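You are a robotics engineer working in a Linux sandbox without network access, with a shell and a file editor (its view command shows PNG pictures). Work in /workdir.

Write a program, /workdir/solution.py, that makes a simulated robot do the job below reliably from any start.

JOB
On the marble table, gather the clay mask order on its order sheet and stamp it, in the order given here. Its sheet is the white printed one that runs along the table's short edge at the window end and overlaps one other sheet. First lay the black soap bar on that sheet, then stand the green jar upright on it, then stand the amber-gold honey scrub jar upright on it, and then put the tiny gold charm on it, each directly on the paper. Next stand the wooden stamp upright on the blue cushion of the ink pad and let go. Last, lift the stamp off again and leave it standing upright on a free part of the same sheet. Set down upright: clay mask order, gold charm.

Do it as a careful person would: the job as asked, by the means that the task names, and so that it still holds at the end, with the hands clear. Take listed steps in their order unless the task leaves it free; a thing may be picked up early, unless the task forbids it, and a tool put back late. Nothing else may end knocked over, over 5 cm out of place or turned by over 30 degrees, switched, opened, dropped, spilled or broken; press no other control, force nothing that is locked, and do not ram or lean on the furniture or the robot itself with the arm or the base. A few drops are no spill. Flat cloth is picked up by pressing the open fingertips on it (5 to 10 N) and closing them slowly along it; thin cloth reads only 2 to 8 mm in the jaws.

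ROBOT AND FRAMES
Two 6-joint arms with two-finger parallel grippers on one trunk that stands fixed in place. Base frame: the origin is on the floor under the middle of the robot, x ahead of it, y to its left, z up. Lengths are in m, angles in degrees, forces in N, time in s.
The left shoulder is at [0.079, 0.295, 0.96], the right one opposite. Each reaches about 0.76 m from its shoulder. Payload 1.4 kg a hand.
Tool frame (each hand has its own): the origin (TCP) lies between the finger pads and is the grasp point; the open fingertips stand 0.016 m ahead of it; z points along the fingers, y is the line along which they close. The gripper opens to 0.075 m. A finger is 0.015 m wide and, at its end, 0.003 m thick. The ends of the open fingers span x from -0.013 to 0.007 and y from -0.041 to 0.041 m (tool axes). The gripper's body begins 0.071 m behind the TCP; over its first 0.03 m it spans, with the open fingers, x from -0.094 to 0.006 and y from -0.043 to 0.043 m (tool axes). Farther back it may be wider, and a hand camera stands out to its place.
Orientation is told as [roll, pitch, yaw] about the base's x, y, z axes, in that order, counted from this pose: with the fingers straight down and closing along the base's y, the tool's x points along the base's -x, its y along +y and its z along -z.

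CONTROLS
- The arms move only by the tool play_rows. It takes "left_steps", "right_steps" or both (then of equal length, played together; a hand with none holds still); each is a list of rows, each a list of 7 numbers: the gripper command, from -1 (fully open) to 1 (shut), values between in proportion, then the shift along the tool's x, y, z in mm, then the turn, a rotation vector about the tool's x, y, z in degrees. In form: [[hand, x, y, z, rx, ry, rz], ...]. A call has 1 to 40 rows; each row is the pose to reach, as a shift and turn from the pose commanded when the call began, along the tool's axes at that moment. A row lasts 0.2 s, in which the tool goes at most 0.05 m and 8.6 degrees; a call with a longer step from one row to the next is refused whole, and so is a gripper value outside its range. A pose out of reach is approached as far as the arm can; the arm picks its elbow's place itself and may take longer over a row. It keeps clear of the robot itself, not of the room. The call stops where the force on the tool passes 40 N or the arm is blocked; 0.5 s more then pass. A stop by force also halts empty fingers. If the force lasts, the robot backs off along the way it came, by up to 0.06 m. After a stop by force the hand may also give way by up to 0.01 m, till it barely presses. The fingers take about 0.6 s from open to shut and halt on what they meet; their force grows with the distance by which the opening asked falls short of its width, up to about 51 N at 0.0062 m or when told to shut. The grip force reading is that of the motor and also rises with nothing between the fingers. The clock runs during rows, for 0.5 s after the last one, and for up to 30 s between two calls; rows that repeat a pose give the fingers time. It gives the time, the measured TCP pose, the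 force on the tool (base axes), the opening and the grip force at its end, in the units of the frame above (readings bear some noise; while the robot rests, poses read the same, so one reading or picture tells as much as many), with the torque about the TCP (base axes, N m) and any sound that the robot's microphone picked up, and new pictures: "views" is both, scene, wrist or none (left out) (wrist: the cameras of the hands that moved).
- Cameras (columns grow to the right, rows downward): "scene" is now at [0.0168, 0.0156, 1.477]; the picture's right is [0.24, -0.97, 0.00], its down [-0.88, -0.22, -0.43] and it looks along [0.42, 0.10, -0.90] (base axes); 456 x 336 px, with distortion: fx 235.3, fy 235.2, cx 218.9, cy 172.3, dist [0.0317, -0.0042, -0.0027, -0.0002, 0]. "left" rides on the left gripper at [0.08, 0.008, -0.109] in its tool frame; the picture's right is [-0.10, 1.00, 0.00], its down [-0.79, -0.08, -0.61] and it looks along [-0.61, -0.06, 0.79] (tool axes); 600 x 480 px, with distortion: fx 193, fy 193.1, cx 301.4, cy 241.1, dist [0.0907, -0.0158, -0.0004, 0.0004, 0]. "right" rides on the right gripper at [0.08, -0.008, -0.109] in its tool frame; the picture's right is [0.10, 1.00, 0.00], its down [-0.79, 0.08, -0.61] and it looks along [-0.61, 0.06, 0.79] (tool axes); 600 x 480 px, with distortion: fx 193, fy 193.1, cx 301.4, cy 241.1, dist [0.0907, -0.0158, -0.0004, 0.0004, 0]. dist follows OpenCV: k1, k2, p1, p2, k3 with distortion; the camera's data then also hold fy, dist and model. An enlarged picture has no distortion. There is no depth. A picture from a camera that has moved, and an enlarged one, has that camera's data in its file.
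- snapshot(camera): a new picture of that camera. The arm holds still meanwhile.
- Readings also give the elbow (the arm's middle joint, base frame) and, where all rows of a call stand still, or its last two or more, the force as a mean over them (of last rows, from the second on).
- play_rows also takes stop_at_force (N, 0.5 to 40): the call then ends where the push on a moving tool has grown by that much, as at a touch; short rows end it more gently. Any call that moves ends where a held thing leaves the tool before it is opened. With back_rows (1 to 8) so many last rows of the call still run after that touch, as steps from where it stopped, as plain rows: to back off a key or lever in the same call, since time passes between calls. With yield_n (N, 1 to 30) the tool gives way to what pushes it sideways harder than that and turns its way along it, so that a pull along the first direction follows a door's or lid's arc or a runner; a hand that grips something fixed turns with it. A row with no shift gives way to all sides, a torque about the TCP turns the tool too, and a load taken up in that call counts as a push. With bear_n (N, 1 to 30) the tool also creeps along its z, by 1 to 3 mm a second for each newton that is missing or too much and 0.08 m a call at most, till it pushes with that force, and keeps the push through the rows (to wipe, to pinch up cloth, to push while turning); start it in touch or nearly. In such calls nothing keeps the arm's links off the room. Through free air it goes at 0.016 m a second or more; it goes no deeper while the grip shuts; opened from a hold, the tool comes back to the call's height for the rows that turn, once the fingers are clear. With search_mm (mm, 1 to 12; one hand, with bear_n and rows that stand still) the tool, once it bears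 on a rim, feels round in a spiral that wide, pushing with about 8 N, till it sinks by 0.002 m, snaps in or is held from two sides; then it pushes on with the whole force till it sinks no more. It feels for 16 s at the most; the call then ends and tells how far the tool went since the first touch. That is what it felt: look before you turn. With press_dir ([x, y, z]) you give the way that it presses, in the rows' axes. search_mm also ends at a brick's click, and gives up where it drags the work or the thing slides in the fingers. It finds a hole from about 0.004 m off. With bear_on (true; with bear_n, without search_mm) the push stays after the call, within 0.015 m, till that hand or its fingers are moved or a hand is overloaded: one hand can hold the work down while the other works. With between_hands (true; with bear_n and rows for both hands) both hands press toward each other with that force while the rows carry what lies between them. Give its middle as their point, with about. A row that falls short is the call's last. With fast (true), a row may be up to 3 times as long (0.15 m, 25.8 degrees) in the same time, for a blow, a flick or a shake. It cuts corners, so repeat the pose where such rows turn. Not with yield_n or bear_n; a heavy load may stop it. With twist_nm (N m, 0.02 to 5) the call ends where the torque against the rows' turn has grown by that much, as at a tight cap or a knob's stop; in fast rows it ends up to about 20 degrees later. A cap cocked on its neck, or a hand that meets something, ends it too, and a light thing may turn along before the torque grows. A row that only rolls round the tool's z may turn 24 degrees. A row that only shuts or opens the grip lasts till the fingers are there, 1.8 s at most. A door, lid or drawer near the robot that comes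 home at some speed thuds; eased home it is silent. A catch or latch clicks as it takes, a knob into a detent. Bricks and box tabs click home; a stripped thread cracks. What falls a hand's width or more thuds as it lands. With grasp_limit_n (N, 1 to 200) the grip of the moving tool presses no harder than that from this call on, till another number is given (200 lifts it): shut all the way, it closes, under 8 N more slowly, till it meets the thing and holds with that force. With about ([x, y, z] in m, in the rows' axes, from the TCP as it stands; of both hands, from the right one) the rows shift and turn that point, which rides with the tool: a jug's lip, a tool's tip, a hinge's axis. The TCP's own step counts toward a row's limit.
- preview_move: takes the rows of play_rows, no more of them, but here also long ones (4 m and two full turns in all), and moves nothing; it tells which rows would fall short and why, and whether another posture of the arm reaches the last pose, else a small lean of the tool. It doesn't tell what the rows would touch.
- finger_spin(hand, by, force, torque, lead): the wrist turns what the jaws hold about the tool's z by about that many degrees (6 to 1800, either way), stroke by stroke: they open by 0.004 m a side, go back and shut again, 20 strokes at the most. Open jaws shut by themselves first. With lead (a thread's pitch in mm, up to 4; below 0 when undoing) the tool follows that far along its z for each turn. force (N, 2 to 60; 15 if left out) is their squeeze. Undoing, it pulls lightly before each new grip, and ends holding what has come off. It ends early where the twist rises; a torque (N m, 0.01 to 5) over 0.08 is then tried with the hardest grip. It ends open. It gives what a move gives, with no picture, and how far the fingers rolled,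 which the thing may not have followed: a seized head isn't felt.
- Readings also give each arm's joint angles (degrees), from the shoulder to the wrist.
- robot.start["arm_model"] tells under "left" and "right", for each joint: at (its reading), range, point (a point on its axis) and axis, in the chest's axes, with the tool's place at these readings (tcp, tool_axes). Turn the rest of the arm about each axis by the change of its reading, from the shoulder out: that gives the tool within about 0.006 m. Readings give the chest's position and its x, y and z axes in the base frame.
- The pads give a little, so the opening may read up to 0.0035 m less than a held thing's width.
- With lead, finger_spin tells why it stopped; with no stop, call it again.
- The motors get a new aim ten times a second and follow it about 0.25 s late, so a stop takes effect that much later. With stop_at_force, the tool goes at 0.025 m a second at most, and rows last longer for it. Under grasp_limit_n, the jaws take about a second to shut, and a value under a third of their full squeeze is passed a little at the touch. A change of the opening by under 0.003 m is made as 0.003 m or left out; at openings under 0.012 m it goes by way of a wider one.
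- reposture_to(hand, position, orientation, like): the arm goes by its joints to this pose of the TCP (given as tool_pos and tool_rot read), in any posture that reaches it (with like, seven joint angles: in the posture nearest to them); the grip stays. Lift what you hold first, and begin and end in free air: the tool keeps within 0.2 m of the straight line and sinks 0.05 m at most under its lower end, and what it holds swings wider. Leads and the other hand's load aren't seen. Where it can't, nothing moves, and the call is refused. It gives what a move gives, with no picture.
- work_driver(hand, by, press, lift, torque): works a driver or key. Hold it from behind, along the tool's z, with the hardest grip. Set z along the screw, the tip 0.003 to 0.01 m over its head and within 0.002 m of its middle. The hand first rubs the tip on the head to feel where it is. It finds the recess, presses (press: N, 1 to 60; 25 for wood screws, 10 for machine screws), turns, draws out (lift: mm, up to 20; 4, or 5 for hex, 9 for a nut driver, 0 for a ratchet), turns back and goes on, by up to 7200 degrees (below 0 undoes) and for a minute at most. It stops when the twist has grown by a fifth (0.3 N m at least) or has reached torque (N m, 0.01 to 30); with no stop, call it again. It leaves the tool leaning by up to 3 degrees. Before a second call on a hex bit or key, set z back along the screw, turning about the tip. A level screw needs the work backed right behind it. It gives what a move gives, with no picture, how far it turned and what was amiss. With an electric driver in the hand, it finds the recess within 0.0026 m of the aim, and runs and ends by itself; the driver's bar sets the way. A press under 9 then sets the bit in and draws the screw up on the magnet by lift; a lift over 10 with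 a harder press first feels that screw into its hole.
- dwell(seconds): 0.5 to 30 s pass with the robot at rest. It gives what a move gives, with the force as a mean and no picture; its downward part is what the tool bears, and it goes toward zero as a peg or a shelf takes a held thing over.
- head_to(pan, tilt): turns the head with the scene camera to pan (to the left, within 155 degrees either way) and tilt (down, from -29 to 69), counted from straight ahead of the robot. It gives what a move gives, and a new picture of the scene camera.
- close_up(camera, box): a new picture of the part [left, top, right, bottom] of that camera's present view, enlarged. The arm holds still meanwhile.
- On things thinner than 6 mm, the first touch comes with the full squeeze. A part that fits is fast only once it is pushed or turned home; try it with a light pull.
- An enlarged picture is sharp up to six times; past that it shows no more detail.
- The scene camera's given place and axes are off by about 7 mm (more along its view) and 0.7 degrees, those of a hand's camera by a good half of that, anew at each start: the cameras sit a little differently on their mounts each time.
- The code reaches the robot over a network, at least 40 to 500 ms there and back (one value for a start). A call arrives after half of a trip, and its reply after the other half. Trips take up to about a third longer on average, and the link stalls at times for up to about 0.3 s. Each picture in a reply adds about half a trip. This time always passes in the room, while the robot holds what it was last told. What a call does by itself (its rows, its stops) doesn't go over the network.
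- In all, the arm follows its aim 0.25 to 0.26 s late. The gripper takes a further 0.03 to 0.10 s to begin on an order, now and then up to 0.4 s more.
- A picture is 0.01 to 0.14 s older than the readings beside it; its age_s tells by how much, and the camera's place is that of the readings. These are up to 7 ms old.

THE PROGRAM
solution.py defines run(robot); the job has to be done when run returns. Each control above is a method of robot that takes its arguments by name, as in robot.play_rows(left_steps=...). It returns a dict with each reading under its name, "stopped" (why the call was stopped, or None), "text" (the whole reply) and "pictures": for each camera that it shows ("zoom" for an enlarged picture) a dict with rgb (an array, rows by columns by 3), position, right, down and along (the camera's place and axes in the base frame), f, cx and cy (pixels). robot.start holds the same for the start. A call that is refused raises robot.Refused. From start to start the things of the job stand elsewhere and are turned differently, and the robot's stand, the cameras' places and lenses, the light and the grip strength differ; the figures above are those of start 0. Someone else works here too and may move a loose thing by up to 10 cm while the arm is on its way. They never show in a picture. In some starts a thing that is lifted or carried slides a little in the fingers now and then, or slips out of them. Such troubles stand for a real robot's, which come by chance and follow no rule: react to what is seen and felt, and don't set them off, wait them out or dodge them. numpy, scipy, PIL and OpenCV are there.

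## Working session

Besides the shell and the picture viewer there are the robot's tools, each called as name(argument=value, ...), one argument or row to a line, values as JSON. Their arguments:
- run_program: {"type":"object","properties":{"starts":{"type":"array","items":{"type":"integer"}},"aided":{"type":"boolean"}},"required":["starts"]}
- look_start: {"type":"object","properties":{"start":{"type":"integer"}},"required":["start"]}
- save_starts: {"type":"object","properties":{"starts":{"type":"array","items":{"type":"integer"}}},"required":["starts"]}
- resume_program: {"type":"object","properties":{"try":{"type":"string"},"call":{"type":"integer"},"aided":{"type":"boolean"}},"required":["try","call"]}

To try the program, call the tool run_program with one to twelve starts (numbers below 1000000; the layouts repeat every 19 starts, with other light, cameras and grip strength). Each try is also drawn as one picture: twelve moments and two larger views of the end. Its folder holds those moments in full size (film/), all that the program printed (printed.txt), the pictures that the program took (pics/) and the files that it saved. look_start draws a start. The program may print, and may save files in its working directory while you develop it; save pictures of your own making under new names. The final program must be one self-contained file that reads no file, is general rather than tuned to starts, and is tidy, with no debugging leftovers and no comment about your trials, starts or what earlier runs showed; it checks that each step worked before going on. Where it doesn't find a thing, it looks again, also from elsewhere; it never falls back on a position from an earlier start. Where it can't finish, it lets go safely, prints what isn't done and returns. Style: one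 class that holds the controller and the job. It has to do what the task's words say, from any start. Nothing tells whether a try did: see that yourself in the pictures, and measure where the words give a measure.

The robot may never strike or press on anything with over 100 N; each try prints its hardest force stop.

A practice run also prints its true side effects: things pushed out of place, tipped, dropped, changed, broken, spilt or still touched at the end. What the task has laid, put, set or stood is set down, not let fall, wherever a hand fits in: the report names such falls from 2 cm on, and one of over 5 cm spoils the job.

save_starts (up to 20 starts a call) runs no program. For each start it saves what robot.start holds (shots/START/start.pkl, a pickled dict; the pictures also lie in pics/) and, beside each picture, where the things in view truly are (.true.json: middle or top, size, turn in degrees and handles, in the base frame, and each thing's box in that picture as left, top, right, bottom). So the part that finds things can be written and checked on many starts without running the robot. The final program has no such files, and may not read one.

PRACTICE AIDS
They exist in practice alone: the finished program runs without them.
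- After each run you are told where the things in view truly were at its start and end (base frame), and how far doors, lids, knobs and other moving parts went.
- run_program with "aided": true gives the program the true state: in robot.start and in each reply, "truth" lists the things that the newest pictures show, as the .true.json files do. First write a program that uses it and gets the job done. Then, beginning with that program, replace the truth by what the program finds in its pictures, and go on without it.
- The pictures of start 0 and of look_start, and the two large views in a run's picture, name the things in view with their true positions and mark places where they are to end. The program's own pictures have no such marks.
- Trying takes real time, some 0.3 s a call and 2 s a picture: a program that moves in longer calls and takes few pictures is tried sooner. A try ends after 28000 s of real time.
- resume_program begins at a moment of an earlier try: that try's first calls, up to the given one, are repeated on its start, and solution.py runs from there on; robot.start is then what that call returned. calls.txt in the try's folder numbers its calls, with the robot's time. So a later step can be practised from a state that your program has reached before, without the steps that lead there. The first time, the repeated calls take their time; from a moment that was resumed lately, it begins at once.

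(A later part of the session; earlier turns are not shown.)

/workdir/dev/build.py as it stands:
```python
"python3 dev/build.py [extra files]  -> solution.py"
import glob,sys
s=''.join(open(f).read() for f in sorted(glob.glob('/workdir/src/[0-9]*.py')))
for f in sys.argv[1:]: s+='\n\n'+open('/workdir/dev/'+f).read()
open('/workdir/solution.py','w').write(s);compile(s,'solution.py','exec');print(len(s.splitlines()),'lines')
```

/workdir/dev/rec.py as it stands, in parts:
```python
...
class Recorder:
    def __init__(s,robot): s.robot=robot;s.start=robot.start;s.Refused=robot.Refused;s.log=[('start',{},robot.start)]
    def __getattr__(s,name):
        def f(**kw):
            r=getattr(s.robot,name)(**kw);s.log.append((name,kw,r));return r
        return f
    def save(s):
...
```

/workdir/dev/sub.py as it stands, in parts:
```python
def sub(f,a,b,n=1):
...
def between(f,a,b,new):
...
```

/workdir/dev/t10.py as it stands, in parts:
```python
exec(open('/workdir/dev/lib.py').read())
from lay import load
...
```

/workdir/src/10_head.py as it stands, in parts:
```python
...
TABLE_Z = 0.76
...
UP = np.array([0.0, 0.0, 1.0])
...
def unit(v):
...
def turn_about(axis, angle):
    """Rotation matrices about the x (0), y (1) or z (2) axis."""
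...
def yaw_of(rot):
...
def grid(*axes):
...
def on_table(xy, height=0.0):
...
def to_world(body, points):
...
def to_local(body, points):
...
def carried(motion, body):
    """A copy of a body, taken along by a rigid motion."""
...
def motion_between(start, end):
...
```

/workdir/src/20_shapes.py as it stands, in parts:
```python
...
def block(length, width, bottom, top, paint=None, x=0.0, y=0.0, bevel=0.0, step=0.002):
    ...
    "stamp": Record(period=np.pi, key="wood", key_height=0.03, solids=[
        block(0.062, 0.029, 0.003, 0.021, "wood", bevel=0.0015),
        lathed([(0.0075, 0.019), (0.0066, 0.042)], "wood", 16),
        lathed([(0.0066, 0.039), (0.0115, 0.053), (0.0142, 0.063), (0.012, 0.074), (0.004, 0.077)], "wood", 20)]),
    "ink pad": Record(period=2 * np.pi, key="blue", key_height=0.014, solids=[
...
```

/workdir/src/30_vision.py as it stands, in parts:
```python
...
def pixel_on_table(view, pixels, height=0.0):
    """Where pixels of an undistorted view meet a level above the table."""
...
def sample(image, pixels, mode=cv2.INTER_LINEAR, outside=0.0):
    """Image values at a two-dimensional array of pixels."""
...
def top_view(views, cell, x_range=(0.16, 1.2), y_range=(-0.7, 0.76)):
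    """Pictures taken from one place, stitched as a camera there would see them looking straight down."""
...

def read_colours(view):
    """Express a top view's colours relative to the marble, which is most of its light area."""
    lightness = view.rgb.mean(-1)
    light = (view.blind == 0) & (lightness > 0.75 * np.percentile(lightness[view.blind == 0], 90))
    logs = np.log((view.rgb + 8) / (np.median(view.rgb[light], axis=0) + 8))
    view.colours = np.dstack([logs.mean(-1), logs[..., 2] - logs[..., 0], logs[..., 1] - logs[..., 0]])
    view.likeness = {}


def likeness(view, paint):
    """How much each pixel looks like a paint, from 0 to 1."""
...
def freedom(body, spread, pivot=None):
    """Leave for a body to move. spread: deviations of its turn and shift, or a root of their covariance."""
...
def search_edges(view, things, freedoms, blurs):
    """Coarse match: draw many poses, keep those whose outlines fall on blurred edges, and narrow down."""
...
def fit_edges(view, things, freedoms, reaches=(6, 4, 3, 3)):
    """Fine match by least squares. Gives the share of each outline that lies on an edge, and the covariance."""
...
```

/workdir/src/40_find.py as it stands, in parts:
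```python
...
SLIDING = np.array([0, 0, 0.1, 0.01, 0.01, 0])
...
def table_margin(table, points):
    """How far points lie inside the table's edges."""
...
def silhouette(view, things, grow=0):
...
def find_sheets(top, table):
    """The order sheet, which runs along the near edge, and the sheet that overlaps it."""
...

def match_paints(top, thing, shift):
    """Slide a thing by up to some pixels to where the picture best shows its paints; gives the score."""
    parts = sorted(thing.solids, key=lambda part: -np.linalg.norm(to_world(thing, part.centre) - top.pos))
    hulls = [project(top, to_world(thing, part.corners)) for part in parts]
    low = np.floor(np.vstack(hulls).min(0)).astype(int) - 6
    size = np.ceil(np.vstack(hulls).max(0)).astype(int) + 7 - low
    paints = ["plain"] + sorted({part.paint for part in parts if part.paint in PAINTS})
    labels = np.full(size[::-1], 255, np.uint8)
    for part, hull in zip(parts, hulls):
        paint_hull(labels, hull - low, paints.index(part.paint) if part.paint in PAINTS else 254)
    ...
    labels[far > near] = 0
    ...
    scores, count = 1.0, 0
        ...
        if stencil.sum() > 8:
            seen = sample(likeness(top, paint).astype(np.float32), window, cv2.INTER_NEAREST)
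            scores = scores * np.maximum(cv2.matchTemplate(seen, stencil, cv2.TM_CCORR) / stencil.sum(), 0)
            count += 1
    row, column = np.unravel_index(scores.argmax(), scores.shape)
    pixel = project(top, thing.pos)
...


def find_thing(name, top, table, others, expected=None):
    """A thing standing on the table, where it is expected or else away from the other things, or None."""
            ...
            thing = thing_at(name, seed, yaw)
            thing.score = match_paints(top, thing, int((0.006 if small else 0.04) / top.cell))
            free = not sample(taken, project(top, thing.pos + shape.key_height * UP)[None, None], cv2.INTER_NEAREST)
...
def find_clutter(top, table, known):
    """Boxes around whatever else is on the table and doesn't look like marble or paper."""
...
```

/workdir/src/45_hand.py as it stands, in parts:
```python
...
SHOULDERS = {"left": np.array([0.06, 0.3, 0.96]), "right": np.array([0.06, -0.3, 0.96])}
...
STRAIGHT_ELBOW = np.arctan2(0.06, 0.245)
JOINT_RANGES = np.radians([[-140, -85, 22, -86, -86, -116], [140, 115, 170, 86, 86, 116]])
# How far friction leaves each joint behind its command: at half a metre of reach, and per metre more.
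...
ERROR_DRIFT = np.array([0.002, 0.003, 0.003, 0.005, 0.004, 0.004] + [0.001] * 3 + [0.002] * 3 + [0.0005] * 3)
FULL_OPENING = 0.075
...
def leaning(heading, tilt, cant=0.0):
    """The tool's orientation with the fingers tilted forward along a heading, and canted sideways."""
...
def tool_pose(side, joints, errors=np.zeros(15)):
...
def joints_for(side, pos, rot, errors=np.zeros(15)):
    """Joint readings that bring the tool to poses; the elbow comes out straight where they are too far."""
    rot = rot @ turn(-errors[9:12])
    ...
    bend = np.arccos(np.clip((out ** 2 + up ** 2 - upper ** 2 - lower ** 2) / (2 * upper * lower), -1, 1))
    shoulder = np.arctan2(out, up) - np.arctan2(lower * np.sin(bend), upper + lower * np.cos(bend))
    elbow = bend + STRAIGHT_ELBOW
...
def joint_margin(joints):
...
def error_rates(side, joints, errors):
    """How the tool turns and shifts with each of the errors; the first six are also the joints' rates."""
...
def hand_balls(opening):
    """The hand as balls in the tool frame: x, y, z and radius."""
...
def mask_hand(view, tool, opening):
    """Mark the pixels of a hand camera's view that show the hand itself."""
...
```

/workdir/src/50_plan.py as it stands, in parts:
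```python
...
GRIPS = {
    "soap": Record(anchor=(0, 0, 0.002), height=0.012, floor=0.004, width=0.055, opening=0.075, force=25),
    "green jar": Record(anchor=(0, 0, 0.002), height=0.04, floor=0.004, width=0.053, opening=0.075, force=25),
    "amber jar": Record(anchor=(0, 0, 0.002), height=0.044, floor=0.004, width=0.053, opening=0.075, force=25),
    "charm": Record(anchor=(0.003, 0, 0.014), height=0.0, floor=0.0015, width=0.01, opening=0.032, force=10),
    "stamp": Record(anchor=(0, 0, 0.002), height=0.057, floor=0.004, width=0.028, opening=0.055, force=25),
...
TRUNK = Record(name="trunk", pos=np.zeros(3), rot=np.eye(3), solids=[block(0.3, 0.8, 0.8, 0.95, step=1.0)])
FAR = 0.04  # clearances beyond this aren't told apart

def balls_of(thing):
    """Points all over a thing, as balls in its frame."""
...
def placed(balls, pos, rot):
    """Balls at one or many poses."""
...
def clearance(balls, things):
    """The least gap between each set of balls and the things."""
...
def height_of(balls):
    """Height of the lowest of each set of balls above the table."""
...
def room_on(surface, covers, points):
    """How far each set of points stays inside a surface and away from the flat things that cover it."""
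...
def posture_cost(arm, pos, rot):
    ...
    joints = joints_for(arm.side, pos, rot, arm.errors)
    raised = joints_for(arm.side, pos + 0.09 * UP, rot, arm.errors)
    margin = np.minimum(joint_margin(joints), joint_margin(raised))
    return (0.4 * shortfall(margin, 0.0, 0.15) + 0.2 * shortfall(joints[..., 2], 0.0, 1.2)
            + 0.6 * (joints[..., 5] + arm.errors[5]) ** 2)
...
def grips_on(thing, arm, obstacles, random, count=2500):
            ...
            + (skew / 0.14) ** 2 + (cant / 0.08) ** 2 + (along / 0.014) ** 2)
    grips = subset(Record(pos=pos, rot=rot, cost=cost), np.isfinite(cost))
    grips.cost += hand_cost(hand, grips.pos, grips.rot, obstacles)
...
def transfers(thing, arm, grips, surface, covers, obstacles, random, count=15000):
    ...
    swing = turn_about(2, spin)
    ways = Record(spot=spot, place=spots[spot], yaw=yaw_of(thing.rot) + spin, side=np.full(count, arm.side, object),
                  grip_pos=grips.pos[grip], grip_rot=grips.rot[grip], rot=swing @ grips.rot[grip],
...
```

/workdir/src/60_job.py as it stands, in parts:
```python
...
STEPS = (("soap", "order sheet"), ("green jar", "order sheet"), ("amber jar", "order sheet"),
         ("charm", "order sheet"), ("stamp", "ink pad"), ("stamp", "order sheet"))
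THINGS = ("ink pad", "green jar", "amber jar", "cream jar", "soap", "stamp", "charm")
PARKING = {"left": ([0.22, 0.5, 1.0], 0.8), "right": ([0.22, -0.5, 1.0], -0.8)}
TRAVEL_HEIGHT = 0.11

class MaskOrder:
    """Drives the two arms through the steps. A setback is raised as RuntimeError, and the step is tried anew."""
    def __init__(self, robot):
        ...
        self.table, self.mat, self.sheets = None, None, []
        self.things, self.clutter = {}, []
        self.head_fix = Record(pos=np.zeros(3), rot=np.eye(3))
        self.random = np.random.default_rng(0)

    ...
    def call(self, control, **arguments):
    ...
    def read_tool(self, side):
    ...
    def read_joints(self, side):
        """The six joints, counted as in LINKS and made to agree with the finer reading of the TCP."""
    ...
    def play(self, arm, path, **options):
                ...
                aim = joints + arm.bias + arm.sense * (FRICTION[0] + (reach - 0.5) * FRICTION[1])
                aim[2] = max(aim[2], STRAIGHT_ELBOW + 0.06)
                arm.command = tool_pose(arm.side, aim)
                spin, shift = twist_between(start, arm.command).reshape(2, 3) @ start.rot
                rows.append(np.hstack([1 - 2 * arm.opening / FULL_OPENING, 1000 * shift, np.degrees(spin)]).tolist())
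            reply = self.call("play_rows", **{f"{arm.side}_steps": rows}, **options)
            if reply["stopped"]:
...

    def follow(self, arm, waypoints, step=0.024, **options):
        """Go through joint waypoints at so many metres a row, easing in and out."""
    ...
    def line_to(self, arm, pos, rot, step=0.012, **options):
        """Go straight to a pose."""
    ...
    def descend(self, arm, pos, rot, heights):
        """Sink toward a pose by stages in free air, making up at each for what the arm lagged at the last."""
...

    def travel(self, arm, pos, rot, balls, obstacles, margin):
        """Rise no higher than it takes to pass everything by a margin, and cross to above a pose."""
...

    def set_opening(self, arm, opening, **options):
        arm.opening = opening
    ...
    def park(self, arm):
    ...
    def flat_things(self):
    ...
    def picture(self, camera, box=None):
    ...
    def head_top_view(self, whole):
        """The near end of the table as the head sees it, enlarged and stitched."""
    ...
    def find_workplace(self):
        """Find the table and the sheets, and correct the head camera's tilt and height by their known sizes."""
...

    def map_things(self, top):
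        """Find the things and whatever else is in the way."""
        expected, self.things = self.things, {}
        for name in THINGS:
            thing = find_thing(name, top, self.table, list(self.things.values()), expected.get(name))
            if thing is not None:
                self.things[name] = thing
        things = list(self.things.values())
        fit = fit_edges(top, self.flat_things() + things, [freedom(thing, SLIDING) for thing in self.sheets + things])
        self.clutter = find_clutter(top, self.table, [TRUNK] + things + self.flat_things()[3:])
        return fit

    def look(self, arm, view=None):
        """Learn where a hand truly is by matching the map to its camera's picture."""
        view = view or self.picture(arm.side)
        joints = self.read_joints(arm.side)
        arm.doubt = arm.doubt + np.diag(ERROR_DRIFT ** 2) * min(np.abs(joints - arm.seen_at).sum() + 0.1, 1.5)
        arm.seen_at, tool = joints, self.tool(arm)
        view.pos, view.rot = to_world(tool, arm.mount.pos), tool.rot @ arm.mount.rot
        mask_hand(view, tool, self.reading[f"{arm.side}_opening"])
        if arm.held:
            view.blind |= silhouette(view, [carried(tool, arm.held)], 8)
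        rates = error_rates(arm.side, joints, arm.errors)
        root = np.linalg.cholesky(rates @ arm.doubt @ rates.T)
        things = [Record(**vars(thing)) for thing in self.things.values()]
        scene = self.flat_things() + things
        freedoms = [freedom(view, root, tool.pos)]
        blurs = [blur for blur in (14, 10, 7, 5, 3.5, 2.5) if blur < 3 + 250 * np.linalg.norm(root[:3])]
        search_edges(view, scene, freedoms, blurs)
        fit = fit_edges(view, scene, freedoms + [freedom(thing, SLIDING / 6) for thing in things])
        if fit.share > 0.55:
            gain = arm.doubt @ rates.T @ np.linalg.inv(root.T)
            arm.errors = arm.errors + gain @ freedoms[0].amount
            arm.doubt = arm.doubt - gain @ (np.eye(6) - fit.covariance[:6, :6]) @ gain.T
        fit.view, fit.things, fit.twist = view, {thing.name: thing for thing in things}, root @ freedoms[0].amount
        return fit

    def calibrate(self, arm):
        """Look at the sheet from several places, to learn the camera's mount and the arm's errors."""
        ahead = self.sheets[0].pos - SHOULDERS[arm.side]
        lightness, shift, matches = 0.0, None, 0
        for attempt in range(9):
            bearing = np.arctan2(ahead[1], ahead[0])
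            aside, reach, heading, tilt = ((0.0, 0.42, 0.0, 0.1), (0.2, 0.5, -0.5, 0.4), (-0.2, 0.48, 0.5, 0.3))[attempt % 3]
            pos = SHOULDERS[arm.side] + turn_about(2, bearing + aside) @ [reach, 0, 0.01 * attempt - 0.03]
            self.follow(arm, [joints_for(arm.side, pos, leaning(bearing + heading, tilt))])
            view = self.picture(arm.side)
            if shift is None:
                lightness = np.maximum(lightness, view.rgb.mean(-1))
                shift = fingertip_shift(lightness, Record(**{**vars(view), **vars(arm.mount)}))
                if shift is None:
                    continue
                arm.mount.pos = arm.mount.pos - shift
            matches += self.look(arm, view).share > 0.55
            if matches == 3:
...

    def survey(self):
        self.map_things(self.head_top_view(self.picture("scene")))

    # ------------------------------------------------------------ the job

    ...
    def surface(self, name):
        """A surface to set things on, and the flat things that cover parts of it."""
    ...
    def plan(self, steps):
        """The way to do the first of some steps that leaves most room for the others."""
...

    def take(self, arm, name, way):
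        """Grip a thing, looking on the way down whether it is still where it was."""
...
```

```bash
cd /workdir && cp -r src src_bak1 && cat > /tmp/e1.py <<'E'
import sys;sys.path.insert(0,'/workdir/dev')
from sub import *
# elbow
sub('45_hand.py',"[[-140, -85, 22, -86, -86, -116]","[[-140, -85, 34, -86, -86, -116]")
sub('45_hand.py','''    """Joint readings that bring the tool to poses; the elbow comes out straight where they are too far."""''',
'''    """Joint readings that bring the tool to poses, or toward them with the elbow just past its range."""''')
sub('45_hand.py','''    shoulder = np.arctan2(out, up)''','''    bend = np.maximum(bend, JOINT_RANGES[0, 2] - 0.02 - STRAIGHT_ELBOW + errors[2])
    shoulder = np.arctan2(out, up)''')
sub('50_plan.py','''    raised = joints_for(arm.side, pos + 0.09 * UP, rot, arm.errors)
    margin = np.minimum(joint_margin(joints), joint_margin(raised))
''','''    raised = joints_for(arm.side, pos + TRAVEL_HEIGHT * UP, rot, arm.errors)
    raised[..., 2] = joints[..., 2]
    margin = np.minimum(joint_margin(joints), joint_margin(raised))
''')
sub('50_plan.py','''FAR = 0.04''','''TRAVEL_HEIGHT = 0.11  # of the empty hand's lowest point above the table
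FAR = 0.04''')
sub('20_shapes.py','''        block(0.062, 0.029, 0.003, 0.021, "wood", bevel=0.0015),
''','''        block(0.062, 0.029, 0.003, 0.021, "wood", bevel=0.0015),
        block(0.058, 0.025, 0.0, 0.003, "open"),
''')
# skewed soap turns with the pads
sub('50_plan.py',"Record(pos=pos, rot=rot, cost=cost), np.isfinite(cost))","Record(pos=pos, rot=rot, yaw=yaw_of(thing.rot) + skew, cost=cost), np.isfinite(cost))")
sub('50_plan.py',"yaw=yaw_of(thing.rot) + spin,","yaw=grips.yaw[grip] + spin,")
# paints
sub('40_find.py',"def match_paints(top, thing, shift):","def match_paints(top, thing, taken, shift):")
sub('40_find.py','''            seen = sample(likeness(top, paint).astype(np.float32), window, cv2.INTER_NEAREST)
''','''            seen = sample(likeness(top, paint).astype(np.float32), window, cv2.INTER_NEAREST)
            if paint == "plain":
                seen = np.maximum(seen, 0.7 * sample(taken, window, cv2.INTER_NEAREST), dtype=np.float32)
''')
sub('40_find.py',"match_paints(top, thing, int(","match_paints(top, thing, taken, int(",2)
sub('30_vision.py','''def read_colours(view):
    """Express a top view's colours relative to the marble, which is most of its light area."""
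    lightness = view.rgb.mean(-1)
    light = (view.blind == 0) & (lightness > 0.75 * np.percentile(lightness[view.blind == 0], 90))
''','''def read_colours(view, bare=True):
    """Express a top view's colours relative to the marble, which is most of its bare, light area."""
    lightness, bare = view.rgb.mean(-1), bare & (view.blind == 0)
    light = bare & (lightness > 0.75 * np.percentile(lightness[bare], 90))
''')
between('60_job.py','TRAVEL_HEIGHT = 0.11','\n\nclass','ATTEMPTS = 5\n')
sub('60_job.py','''                aim[2] = max(aim[2], STRAIGHT_ELBOW + 0.06)
''','')
between('60_job.py','''            reply = self.call("play_rows"''','    def follow','''            try:
                trouble = self.call("play_rows", **{f"{arm.side}_steps": rows}, **options)["stopped"]
            except self.robot.Refused as refusal:
                trouble = refusal
            if trouble:
                arm.command, arm.target = self.read_tool(arm.side), self.read_joints(arm.side)
                arm.sense, arm.bias = np.zeros((2, 6))
                raise RuntimeError(f"the {arm.side} arm stopped: {trouble}")

''')
between('60_job.py','    def travel(','    def set_opening','''    def travel(self, arm, pos, rot, balls):
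        """Rise no higher than it takes to pass everything even with a sagging arm, and cross to above a pose."""
        start, obstacles = tool_pose(arm.side, arm.target, arm.errors), self.obstacles(self.things)
        ends = [(start.pos, start.rot), (pos, rot)]
        for level in np.arange(0.025, 0.2, 0.008):
            raised = [p + max(level - height_of(placed(balls, p, r)), 0) * UP for p, r in ends]
            path = np.linspace(*[joints_for(arm.side, p, r, arm.errors) for p, (_, r) in zip(raised, ends)], 30)
            swept = tool_pose(arm.side, path, arm.errors)
            swept = placed(balls, swept.pos - 0.008 * UP, swept.rot)
            if min(clearance(swept, obstacles).min(), height_of(swept).min()) > 0.012:
                break
        if raised[0][2] > start.pos[2] + 0.001:
            self.line_to(arm, raised[0], start.rot)
            if self.tool(arm).pos[2] < raised[0][2] - 0.006:
                self.descend(arm, raised[0], start.rot, [0.0])
        self.follow(arm, path[-1:], 0.016 if arm.held else 0.024)

''')
between('60_job.py','    def map_things(','    def look(','''    def map_things(self, top):
        """Find the things and whatever else is in the way."""
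        self.last_seen.update(self.things)
        self.things = {}
        for name in THINGS:
            thing = find_thing(name, top, self.table, list(self.things.values()), self.last_seen.get(name))
            if thing is not None:
                self.things[name] = thing
        things = list(self.things.values())
        fit = fit_edges(top, self.flat_things() + things, [freedom(thing, SLIDING) for thing in self.sheets + things])
        if fit.support["order sheet"] < 0.35:
            self.sheets = find_sheets(top, self.table) or self.sheets
            fit_edges(top, self.flat_things() + things, [freedom(sheet, SLIDING) for sheet in self.sheets])
        self.clutter = find_clutter(top, self.table, [TRUNK] + things + self.flat_things()[3:])
        self.note("map", None, fit, None)

''')
between('60_job.py','    def look(','    def calibrate','''    def look(self, arm, view=None):
        """Learn where a hand truly is by matching the map to its camera's picture."""
        view = view or self.picture(arm.side)
        joints = self.read_joints(arm.side)
        drift = np.diag(ERROR_DRIFT ** 2) * min(np.abs(joints - arm.seen_at).sum() + 0.1, 1.5)
        arm.seen_at, tool = joints, self.tool(arm)
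        view.pos, view.rot = to_world(tool, arm.mount.pos), tool.rot @ arm.mount.rot
        mask_hand(view, tool, self.reading[f"{arm.side}_opening"])
        if arm.held:
            view.blind |= silhouette(view, [carried(tool, arm.held)], 8)
        rates = error_rates(arm.side, joints, arm.errors)
        for doubt in (arm.doubt + drift, arm.doubt + np.diag((3 * ERROR_DRIFT) ** 2)):
            root = np.linalg.cholesky(rates @ doubt @ rates.T)
            camera, things = Record(**vars(view)), [Record(**vars(thing)) for thing in self.things.values()]
            scene, freedoms = self.flat_things() + things, [freedom(camera, root, tool.pos)]
            blurs = [blur for blur in (14, 10, 7, 5, 3.5, 2.5) if blur < 3 + 250 * np.linalg.norm(root[:3])]
            search_edges(camera, scene, freedoms, blurs)
            fit = fit_edges(camera, scene, freedoms + [freedom(thing, SLIDING / 6) for thing in things])
            fit.view, fit.things, fit.matched = camera, {thing.name: thing for thing in things}, fit.share > 0.55
            fit.twist = root @ freedoms[0].amount
            if fit.matched:
                gain = doubt @ rates.T @ np.linalg.inv(root.T)
                arm.errors = arm.errors + gain @ freedoms[0].amount
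                arm.doubt = doubt - gain @ (np.eye(6) - fit.covariance[:6, :6]) @ gain.T
                break
        return fit

    def check_view(self, arm, name, lenient):
        """Look whether everything, and one thing above all, is still where the map has it; refine that one."""
        fit = self.look(arm)
        self.note("look", arm, fit, name)
        for other in [name] + ([] if lenient else list(self.things)):
            least = 0.55 if other == name and not lenient else 0.3
            if (other == name or fit.points[other] > 40) and fit.support[other] < least:
                raise RuntimeError(f"the {other} is not where it was")
        if not fit.matched and not lenient:
            raise RuntimeError(f"the {arm.side} hand's view doesn't agree with the map")
        if name in self.things:
            self.things[name] = fit.things[name]

''')
sub('60_job.py',"matches += self.look(arm, view).share > 0.55","matches += self.look(arm, view).matched")
sub('60_job.py',"self.things, self.clutter = {}, []","self.things, self.last_seen, self.clutter = {}, {}, []")
between('60_job.py','    def survey(','    # ------------------------------------------------------------ the job','''    def search(self, name):
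        """Look for a thing with the hand cameras: where it was last seen, then all over the table's end."""
        spots = [self.last_seen[name].pos] if name in self.last_seen else []
        for spot in spots + list(to_world(self.table, grid([0.1, 0.28], [-0.4, -0.2, 0.0, 0.2, 0.4], [0.0]))):
            arm = min(self.arms, key=lambda arm: np.linalg.norm(spot - SHOULDERS[arm.side]))
            ahead = (spot - SHOULDERS[arm.side])[:2]
            pos = on_table(SHOULDERS[arm.side][:2] + unit(ahead) * np.clip(np.linalg.norm(ahead), 0.25, 0.48), 0.17)
            for other in self.arms:
                if other is not arm:
                    self.park(other)
            self.follow(arm, [joints_for(arm.side, pos, leaning(np.arctan2(ahead[1], ahead[0]), 0.15), arm.errors)])
            fit = self.look(arm)
            top = top_view([fit.view], 0.00125)
            cells = pixel_on_table(top, np.dstack(np.meshgrid(*[np.arange(n) for n in top.blind.shape[::-1]])))
            top.blind |= np.linalg.norm((cells - top.pos)[..., :2], axis=-1) > 0.35
            others = list(self.things.values())
            bare = (table_margin(self.table, cells) > 0) & (silhouette(top, self.flat_things()[1:] + others, 4) == 0)
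            if not fit.matched or (bare & (top.blind == 0)).sum() < 2000:
                continue
            read_colours(top, bare)
            thing = find_thing(name, top, self.table, others, self.last_seen.get(name))
            self.note("search", arm, top, thing)
            if thing and fit_edges(fit.view, others + [thing], [freedom(thing, SLIDING)]).support[name] > 0.5:
                self.things[name] = thing
                break
        for arm in self.arms:
            self.park(arm)

    def survey(self):
        """Map the table anew from the head, with the hands out of the way, and search for what it misses."""
        for arm in self.arms:
            self.park(arm)
        self.map_things(self.head_top_view(self.picture("scene")))
        for name in THINGS:
            if name not in self.things and name != "cream jar":
                self.search(name)

''')
between('60_job.py','    def take(',None,'''    def take(self, arm, name, way, lenient):
        """Grip a thing, looking on the way down whether it is still where it was."""
        grip, thing = GRIPS[name], self.things[name]
        offset, rot = way.grip_pos - thing.pos, way.grip_rot
        hand = hand_balls(grip.opening)
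        arm.opening = grip.opening
        self.travel(arm, way.grip_pos + (TRAVEL_HEIGHT - height_of(placed(hand, way.grip_pos, rot))) * UP, rot, hand)
        top = max(to_world(thing, part.corners)[:, 2].max() for part in thing.solids)
        hover = top - TABLE_Z + 0.015 - height_of(placed(hand[hand[:, 3] == 0], way.grip_pos, rot))
        for heights in ([hover], [0.006, 0.002, 0.0] if name == "charm" else [0.006, 0.001]):
            self.check_view(arm, name, lenient)
            self.descend(arm, self.things[name].pos + offset, rot, heights)
        self.check_view(arm, name, True)
        thing = self.things[name]
        self.note("at", arm, thing.pos + offset, name)
        if np.linalg.norm(self.tool(arm).pos - thing.pos - offset) > 0.008:
            raise RuntimeError(f"the fingers didn't get round the {name}")
        width = self.set_opening(arm, 0.0, grasp_limit_n=grip.force)
        self.note("grip", arm, thing.pos + offset, name)
        if not grip.width - 0.006 < width < grip.width + 0.012:
            raise RuntimeError(f"the fingers shut to {1000 * width:.0f} mm on the {name}")
        arm.taken_at, arm.held = self.tool(arm), self.things.pop(name)
        self.last_seen[name] = arm.held
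        arm.held = carried(motion_between(arm.taken_at, Record(pos=np.zeros(3), rot=np.eye(3))), arm.held)
        arm.held.rot = rot.T @ way.rot @ rot.T @ rot @ way.rot.T @ turn_about(2, way.yaw) if False else arm.held.rot

    def touch_down(self, arm, pos, rot):
        """Sink till the load holds the hand back, then stop pressing."""
        for depth in np.arange(0.003, 0.025, 0.003):
            self.line_to(arm, pos - depth * UP, rot, 0.004)
            self.note("touch", arm, pos, depth)
            if self.tool(arm).pos[2] > pos[2] - depth + 0.004:
                break
        arm.target = self.read_joints(arm.side)

    def carry(self, arm, pos, rot):
        """Bring the held thing to above a pose of the tool."""
        load = placed(balls_of(arm.held), arm.held.pos, arm.held.rot)
        self.travel(arm, pos, rot, np.vstack([hand_balls(GRIPS[arm.held.name].width), load]))

    def set_down(self, arm, pos, rot):
        """Lower the held thing till it stands, and let go."""
        name = arm.held.name
        self.descend(arm, pos, rot, [0.012, 0.006])
        self.touch_down(arm, pos, rot)
        self.note("down", arm, pos, name)
        thing = carried(self.tool(arm), arm.held)
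        thing.pos[2], thing.rot = (pos + rot @ arm.held.pos)[2], turn_about(2, yaw_of(thing.rot))
        self.things[name], arm.held = thing, None
        self.set_opening(arm, GRIPS[name].opening)
        self.note("open", arm, pos, name)

    def put(self, arm, onto, way, lenient):
        """Carry the held thing to its place, look whether that is still free, and set it down."""
        place = to_local(self.surface(onto)[0], way.place)
        self.carry(arm, way.pos, way.rot)
        self.check_view(arm, onto, lenient)
        self.set_down(arm, to_world(self.surface(onto)[0], place) - way.rot @ arm.held.pos, way.rot)

    def withdraw(self, arm):
        """Put back what the hand still holds, and rise straight up out of the things."""
        if arm.held and self.reading[f"{arm.side}_opening"] > GRIPS[arm.held.name].width / 3:
            self.carry(arm, arm.taken_at.pos, arm.taken_at.rot)
            self.look(arm)
            self.set_down(arm, arm.taken_at.pos, arm.taken_at.rot)
        elif arm.opening == 0:
            arm.held = None
            self.set_opening(arm, min(self.reading[f"{arm.side}_opening"] + 0.025, FULL_OPENING))
        tool = self.tool(arm)
        rise = TRAVEL_HEIGHT - height_of(placed(hand_balls(arm.opening), tool.pos, tool.rot))
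        if rise > 0.005:
            self.line_to(arm, tool.pos + rise * UP, tool.rot)

    def stands_on(self, name, onto):
        if name not in self.things or (onto != "order sheet" and onto not in self.things):
            return False
        thing = self.things[name]
        return room_on(*self.surface(onto), to_world(thing, balls_of(thing)[:, :3])) > -0.004

    def steps_left(self):
        """The steps that the map doesn't show as done; the inking counts once it has been seen."""
        self.inked = self.inked or self.stands_on(*INKING) and all(self.stands_on(*step) for step in STEPS[:4])
        return [step for step in STEPS if not (self.inked if step == INKING else self.stands_on(*step)
                                               and (self.inked or step[0] != "stamp"))]

    def try_step(self, steps, lenient):
        name, onto = steps[0]
        way = self.plan(steps)
        if way is None:
            raise RuntimeError(f"there is no way to bring the {name} to the {onto}")
        arm = next(arm for arm in self.arms if arm.side == way.side)
        self.note("plan", arm, way, name)
        self.take(arm, name, way, lenient)
        self.put(arm, onto, way, lenient)

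    def note(self, *what):
        pass

    def run(self):
        for arm in self.arms:
            self.park(arm)
        self.map_things(self.find_workplace())
        for arm in self.arms:
            self.calibrate(arm)
        if len(self.things) < len(THINGS):
            self.survey()
        tried = []
        while self.steps_left() and tried.count(self.steps_left()[0]) < ATTEMPTS:
            steps = self.steps_left()
            try:
                self.try_step(steps, lenient=tried.count(steps[0]) > 1)
            except RuntimeError as setback:
                print(f"Setback: {setback}.")
            tried.append(steps[0])
            for arm in self.arms:
                self.withdraw(arm)
            self.survey()
        for name, onto in self.steps_left():
            print(f"Not done: the {name} onto the {onto}.")


def run(robot):
    MaskOrder(robot).run()
''')
sub('60_job.py','''        arm.held.rot = rot.T @ way.rot @ rot.T @ rot @ way.rot.T @ turn_about(2, way.yaw) if False else arm.held.rot
''','''        if name == "soap":
            arm.held.rot = way.rot.T @ turn_about(2, way.yaw)
''')
sub('60_job.py','''THINGS = (''','''INKING = STEPS[4]
THINGS = (''')
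sub('60_job.py','''        self.random = np''','''        self.inked = False
        self.random = np''')
E
python3 /tmp/e1.py && cat > dev/dbg.py <<'E'
import sys
SHOTS=False
class Debug(MaskOrder):
    lines=[]
    def say(s,*a): s.lines.append(f"[{getattr(s.robot,'i',len(s.robot.log)-1)}] "+' '.join(str(x) for x in a))
    def note(s,tag,arm,x,name):
        R=s.reading;d=arm and arm.side
        if tag=='plan':
            z=x.grip_rot[:,2];s.say('PLAN',name,d,'cost',round(float(x.cost),1),'tilt',round(np.degrees(np.arccos(-z[2]))),'to',x.place[:2]*1000)
        elif tag=='map':
            s.say('MAP',' '.join(f"{k[:5]}({1000*t.pos[0]:.0f},{1000*t.pos[1]:.0f} {t.score:.2f} {x.support[k]:.1f})" for k,t in s.things.items()),f"sheet {x.support['order sheet']:.1f}")
        elif tag=='search':
            s.say(' search',d,name and (name.name,name.pos*1000,round(float(name.score),2)))
        elif tag=='look':
            s.say(' look',round(x.share,2),np.degrees(x.twist[:3]).round(1),(x.twist[3:]*1000).round(1),' '.join(f"{k[:5]} {v:.1f}/{x.points[k]}" for k,v in x.support.items() if x.points[k]),((x.things[name].pos-s.things[name].pos)[:2]*1000).round(1) if name in s.things else '')
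        elif tag=='text': s.say(' ',x)
        else:
            s.say(' ',tag,name,((s.tool(arm).pos-x)*1000).round(1),'F',R[d+'_force'],'w',R[d+'_opening'],R[d+'_grip_force'])
            if SHOTS and tag in('at','grip','down','open'): s.robot.close_up(camera=d,box=[200,160,400,320])
def run(robot):
    robot=Recorder(robot);J=Debug(robot)
    try: J.run()
    except Exception: traceback.print_exc(file=sys.stdout)
    robot.save();open('notes.txt','w').write('\n'.join(J.lines)+'\n')
E
sed -i 's/s.Refused=robot.Refused;/s.Refused=robot.Refused;s.i=0;/; s/s.log.append((name,kw,r));return r/s.log.append((name,kw,r));s.i+=1;return r/' dev/rec.py
python3 dev/build.py rec.py dbg.py; export OMP_NUM_THREADS=1; (python3 dev/t10.py v/a.png 0 1 2 3 4 5 6 7 8 9 > /tmp/a.txt &  python3 dev/t10.py v/b.png 10 11 12 13 14 15 16 17 18 > /tmp/b.txt; wait); cat /tmp/a.txt /tmp/b.txt
```

```text
1368 lines
0 8 r c3 t33 | l c0 t17 | l c1 t21 | r c2 t46 | l c3 t1 | l c0 t16
1 6 r c6 t48 | l c1 t41 | l c1 t31 | r c1 t42 | l c2 t27 | l c1 t28
2 7 r c11 t44 | l c1 t28 | l c1 t27 | r c1 t32 | l c2 t24 | l c1 t35
3 5 r c4 t49 | l c0 t32 | l c1 t31 | r c2 t39 | l c1 t10 | l c1 t26
4 7 r c2 t40 | r c1 t29 | l c0 t22 | r c2 t42 | r c3 t34 | l c1 t33
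5 8 r c3 t33 | l c0 t28 | l c1 t21 | r c1 t34 | l c2 t8 | l c1 t17
6 7 r c2 t45 | l c0 t31 | l c1 t24 | r c1 t34 | l c2 t13 | l c1 t26
7 4 r c3 t33 | l c1 t33 | l c2 t51 | l c1 t41 | l c2 t50 | l c2 t51
8 7 r c14 t53 | l c0 t33 | l c1 t24 | r c1 t38 | l c2 t15 | l c0 t19
9 8 r c3 t47 | l c0 t26 | l c1 t27 | l c1 t38 | l c1 t21 | l c0 t6
10 7 r c2 t38 | l c0 t31 | l c1 t25 | r c1 t20 | r c2 t47 | r c2 t39
11 4 r c7 t40 | r c1 t51 | l c1 t49 | l c1 t43 | l c2 t37 | l c2 t49
12 8 r c8 t50 | l c0 t31 | l c1 t24 | r c1 t37 | l c2 t11 | l c1 t18
13 9 r c9 t48 | l c0 t31 | l c1 t18 | r c1 t20 | l c1 t9 | l c1 t22
14 7 r c4 t44 | l c1 t36 | l c1 t19 | r c1 t42 | l c12 t5 | r c4 t35
15 6 r c8 t48 | l c1 t41 | l c1 t31 | r c1 t43 | l c1 t7 | l c1 t21
16 7 r c5 t42 | l c0 t29 | l c0 t20 | r c2 t42 | l c2 t20 | l c1 t20
17 7 r c4 t43 | l c0 t24 | l c1 t11 | l c1 t37 | l c1 t6 | r c1 t38
18 4 r c4 t45 | r c1 t51 | l c2 t51 | l c2 t47 | l c3 t41 | l c2 t32
```

run_program(
  starts=[19,24,21,26],
  aided=true,
)

```text
start 19: the program ran to its end; ended at 397 s after 182 calls; force stops 0; side effects: none; picture: runs/011_start19/film.png
truly, at the start (base frame, m): soap bar middle [0.608, -0.16, 0.772], turned -173.0 degrees; clay mask order sheet middle [0.563, 0.092, 0.76], its own corners [[0.536, 0.271, 0.76], [0.385, 0.126, 0.76], [0.591, -0.088, 0.76], [0.742, 0.058, 0.76]], 100% lying open; clay mask jar middle [0.46, -0.021, 0.784], turned -135.0 degrees; scrub jar middle [0.396, 0.042, 0.786], turned -135.0 degrees; small gold charm middle [0.663, -0.045, 0.769], turned -175.0 degrees; rubber stamp middle [0.45, 0.252, 0.798], turned -35.0 degrees; ink pad top [0.347, 0.137, 0.774], turned 53.0 degrees; ink pad middle [0.318, 0.158, 0.768], turned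 53.0 degrees; jar lid middle [0.396, 0.042, 0.809], turned -135.0 degrees; jar lid middle [0.46, -0.021, 0.805], turned -135.0 degrees; jar lid middle [0.456, 0.407, 0.807], turned -120.0 degrees; cream jar middle [0.456, 0.407, 0.785], turned -120.0 degrees
truly, at the end (base frame, m): soap bar middle [0.599, -0.007, 0.772], turned -140.0 degrees; clay mask order sheet middle [0.56, 0.091, 0.76], its own corners [[0.522, 0.269, 0.76], [0.379, 0.115, 0.76], [0.597, -0.087, 0.76], [0.74, 0.067, 0.76]], 100% lying open; clay mask jar middle [0.494, 0.088, 0.785], turned -133.0 degrees; scrub jar middle [0.521, 0.192, 0.787], turned -119.0 degrees; rubber stamp middle [0.455, 0.137, 0.799], turned -137.0 degrees; ink pad top [0.347, 0.136, 0.774], turned 53.0 degrees; jar lid middle [0.456, 0.407, 0.807], turned -120.0 degrees; cream jar middle [0.456, 0.407, 0.785], turned -120.0 degrees; ink pad middle [0.318, 0.158, 0.768], turned 53.0 degrees
Setback: the fingers shut to 1 mm on the charm.

start 24: the program ran to its end; ended at 315 s after 162 calls; force stops 0; side effects: none; picture: runs/011_start24/film.png
truly, at the start (base frame, m): soap bar middle [0.66, -0.247, 0.772], turned -30.0 degrees; clay mask order sheet middle [0.563, 0.021, 0.76], its own corners [[0.536, 0.201, 0.76], [0.385, 0.055, 0.76], [0.591, -0.159, 0.76], [0.742, -0.013, 0.76]], 100% lying open; clay mask jar middle [0.46, -0.092, 0.784], turned -135.0 degrees; scrub jar middle [0.396, -0.028, 0.786], turned -135.0 degrees; small gold charm middle [0.539, -0.172, 0.769], turned 177.0 degrees; rubber stamp middle [0.469, 0.21, 0.798], turned -58.0 degrees; ink pad top [0.286, 0.047, 0.774], turned -45.0 degrees; ink pad middle [0.312, 0.073, 0.768], turned -45.0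 degrees; jar lid middle [0.396, -0.028, 0.809], turned -135.0 degrees; jar lid middle [0.46, -0.092, 0.805], turned -135.0 degrees; jar lid middle [0.456, 0.336, 0.807], turned -120.0 degrees; cream jar middle [0.456, 0.336, 0.785], turned -120.0 degrees
truly, at the end (base frame, m): soap bar middle [0.574, -0.054, 0.772], turned -36.0 degrees; clay mask order sheet middle [0.564, 0.021, 0.76], its own corners [[0.535, 0.201, 0.76], [0.385, 0.055, 0.76], [0.592, -0.158, 0.76], [0.742, -0.012, 0.76]], 100% lying open; clay mask jar middle [0.504, 0.012, 0.785], turned -125.0 degrees; scrub jar middle [0.538, 0.132, 0.787], turned -117.0 degrees; small gold charm middle [0.491, 0.117, 0.77], turned 138.0 degrees; rubber stamp middle [0.482, 0.075, 0.799], turned -8.0 degrees; ink pad top [0.286, 0.047, 0.774], turned -45.0 degrees; jar lid middle [0.456, 0.336, 0.807], turned -120.0 degrees; cream jar middle [0.456, 0.336, 0.785], turned -120.0 degrees

start 21: the program ran to its end; ended at 411 s after 179 calls; force stops 0; side effects: none; picture: runs/011_start21/film.png
truly, at the start (base frame, m): soap bar middle [0.664, -0.206, 0.772], turned -65.0 degrees; clay mask order sheet middle [0.599, 0.056, 0.76], its own corners [[0.571, 0.236, 0.76], [0.42, 0.09, 0.76], [0.626, -0.123, 0.76], [0.777, 0.022, 0.76]], 100% lying open; clay mask jar middle [0.495, -0.057, 0.784], turned -135.0 degrees; scrub jar middle [0.431, 0.007, 0.786], turned -135.0 degrees; small gold charm middle [0.573, -0.12, 0.769], turned 159.0 degrees; rubber stamp middle [0.467, 0.273, 0.798], turned -117.0 degrees; ink pad top [0.335, 0.133, 0.774], turned -139.0 degrees; ink pad middle [0.359, 0.106, 0.768], turned -139.0 degrees; jar lid middle [0.431, 0.007, 0.809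], turned -135.0 degrees; jar lid middle [0.495, -0.057, 0.805], turned -135.0 degrees; jar lid middle [0.491, 0.371, 0.807], turned -120.0 degrees; cream jar middle [0.491, 0.371, 0.785], turned -120.0 degrees
truly, at the end (base frame, m): soap bar middle [0.628, -0.031, 0.772], turned -38.0 degrees; clay mask order sheet middle [0.599, 0.056, 0.76], its own corners [[0.571, 0.236, 0.76], [0.42, 0.09, 0.76], [0.626, -0.124, 0.76], [0.777, 0.022, 0.76]], 100% lying open; clay mask jar middle [0.56, 0.03, 0.785], turned -135.0 degrees; scrub jar middle [0.571, 0.158, 0.787], turned -132.0 degrees; small gold charm middle [0.506, 0.137, 0.77], turned -154.0 degrees; rubber stamp middle [0.503, 0.077, 0.799], turned -137.0 degrees; ink pad top [0.335, 0.134, 0.774], turned -139.0 degrees; jar lid middle [0.491, 0.371, 0.807], turned -120.0 degrees; cream jar middle [0.491, 0.371, 0.785], turned -120.0 degrees
Setback: the fingers shut to 0 mm on the charm.

start 26: the program ran to its end; ended at 309 s after 172 calls; force stops 0; side effects: none; picture: runs/011_start26/film.png
truly, at the start (base frame, m): soap bar middle [0.506, -0.24, 0.772], turned -39.0 degrees; clay mask order sheet middle [0.663, 0.016, 0.76], its own corners [[0.771, 0.163, 0.76], [0.561, 0.167, 0.76], [0.555, -0.13, 0.76], [0.765, -0.134, 0.76]], 100% lying open; clay mask jar middle [0.51, 0.01, 0.784], turned 180.0 degrees; scrub jar middle [0.51, 0.1, 0.786], turned 180.0 degrees; small gold charm middle [0.514, -0.124, 0.769], turned 69.0 degrees; rubber stamp middle [0.663, 0.288, 0.798], turned -142.0 degrees; ink pad top [0.519, 0.244, 0.774], turned -10.0 degrees; jar lid middle [0.51, 0.1, 0.809], turned -180.0 degrees; jar lid middle [0.51, 0.01, 0.805], turned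 180.0 degrees; ink pad middle [0.525, 0.28, 0.768], turned -10.0 degrees
truly, at the end (base frame, m): soap bar middle [0.617, -0.068, 0.772], turned -4.0 degrees; clay mask order sheet middle [0.663, 0.016, 0.76], its own corners [[0.771, 0.163, 0.76], [0.561, 0.167, 0.76], [0.555, -0.13, 0.76], [0.765, -0.134, 0.76]], 100% lying open; clay mask jar middle [0.619, 0.021, 0.785], turned 169.0 degrees; scrub jar middle [0.693, 0.113, 0.787], turned -171.0 degrees; small gold charm middle [0.6, 0.079, 0.77], turned 94.0 degrees; rubber stamp middle [0.621, 0.122, 0.799], turned 169.0 degrees; ink pad top [0.521, 0.244, 0.774], turned -10.0 degrees
Setback: the soap is not where it was.
```

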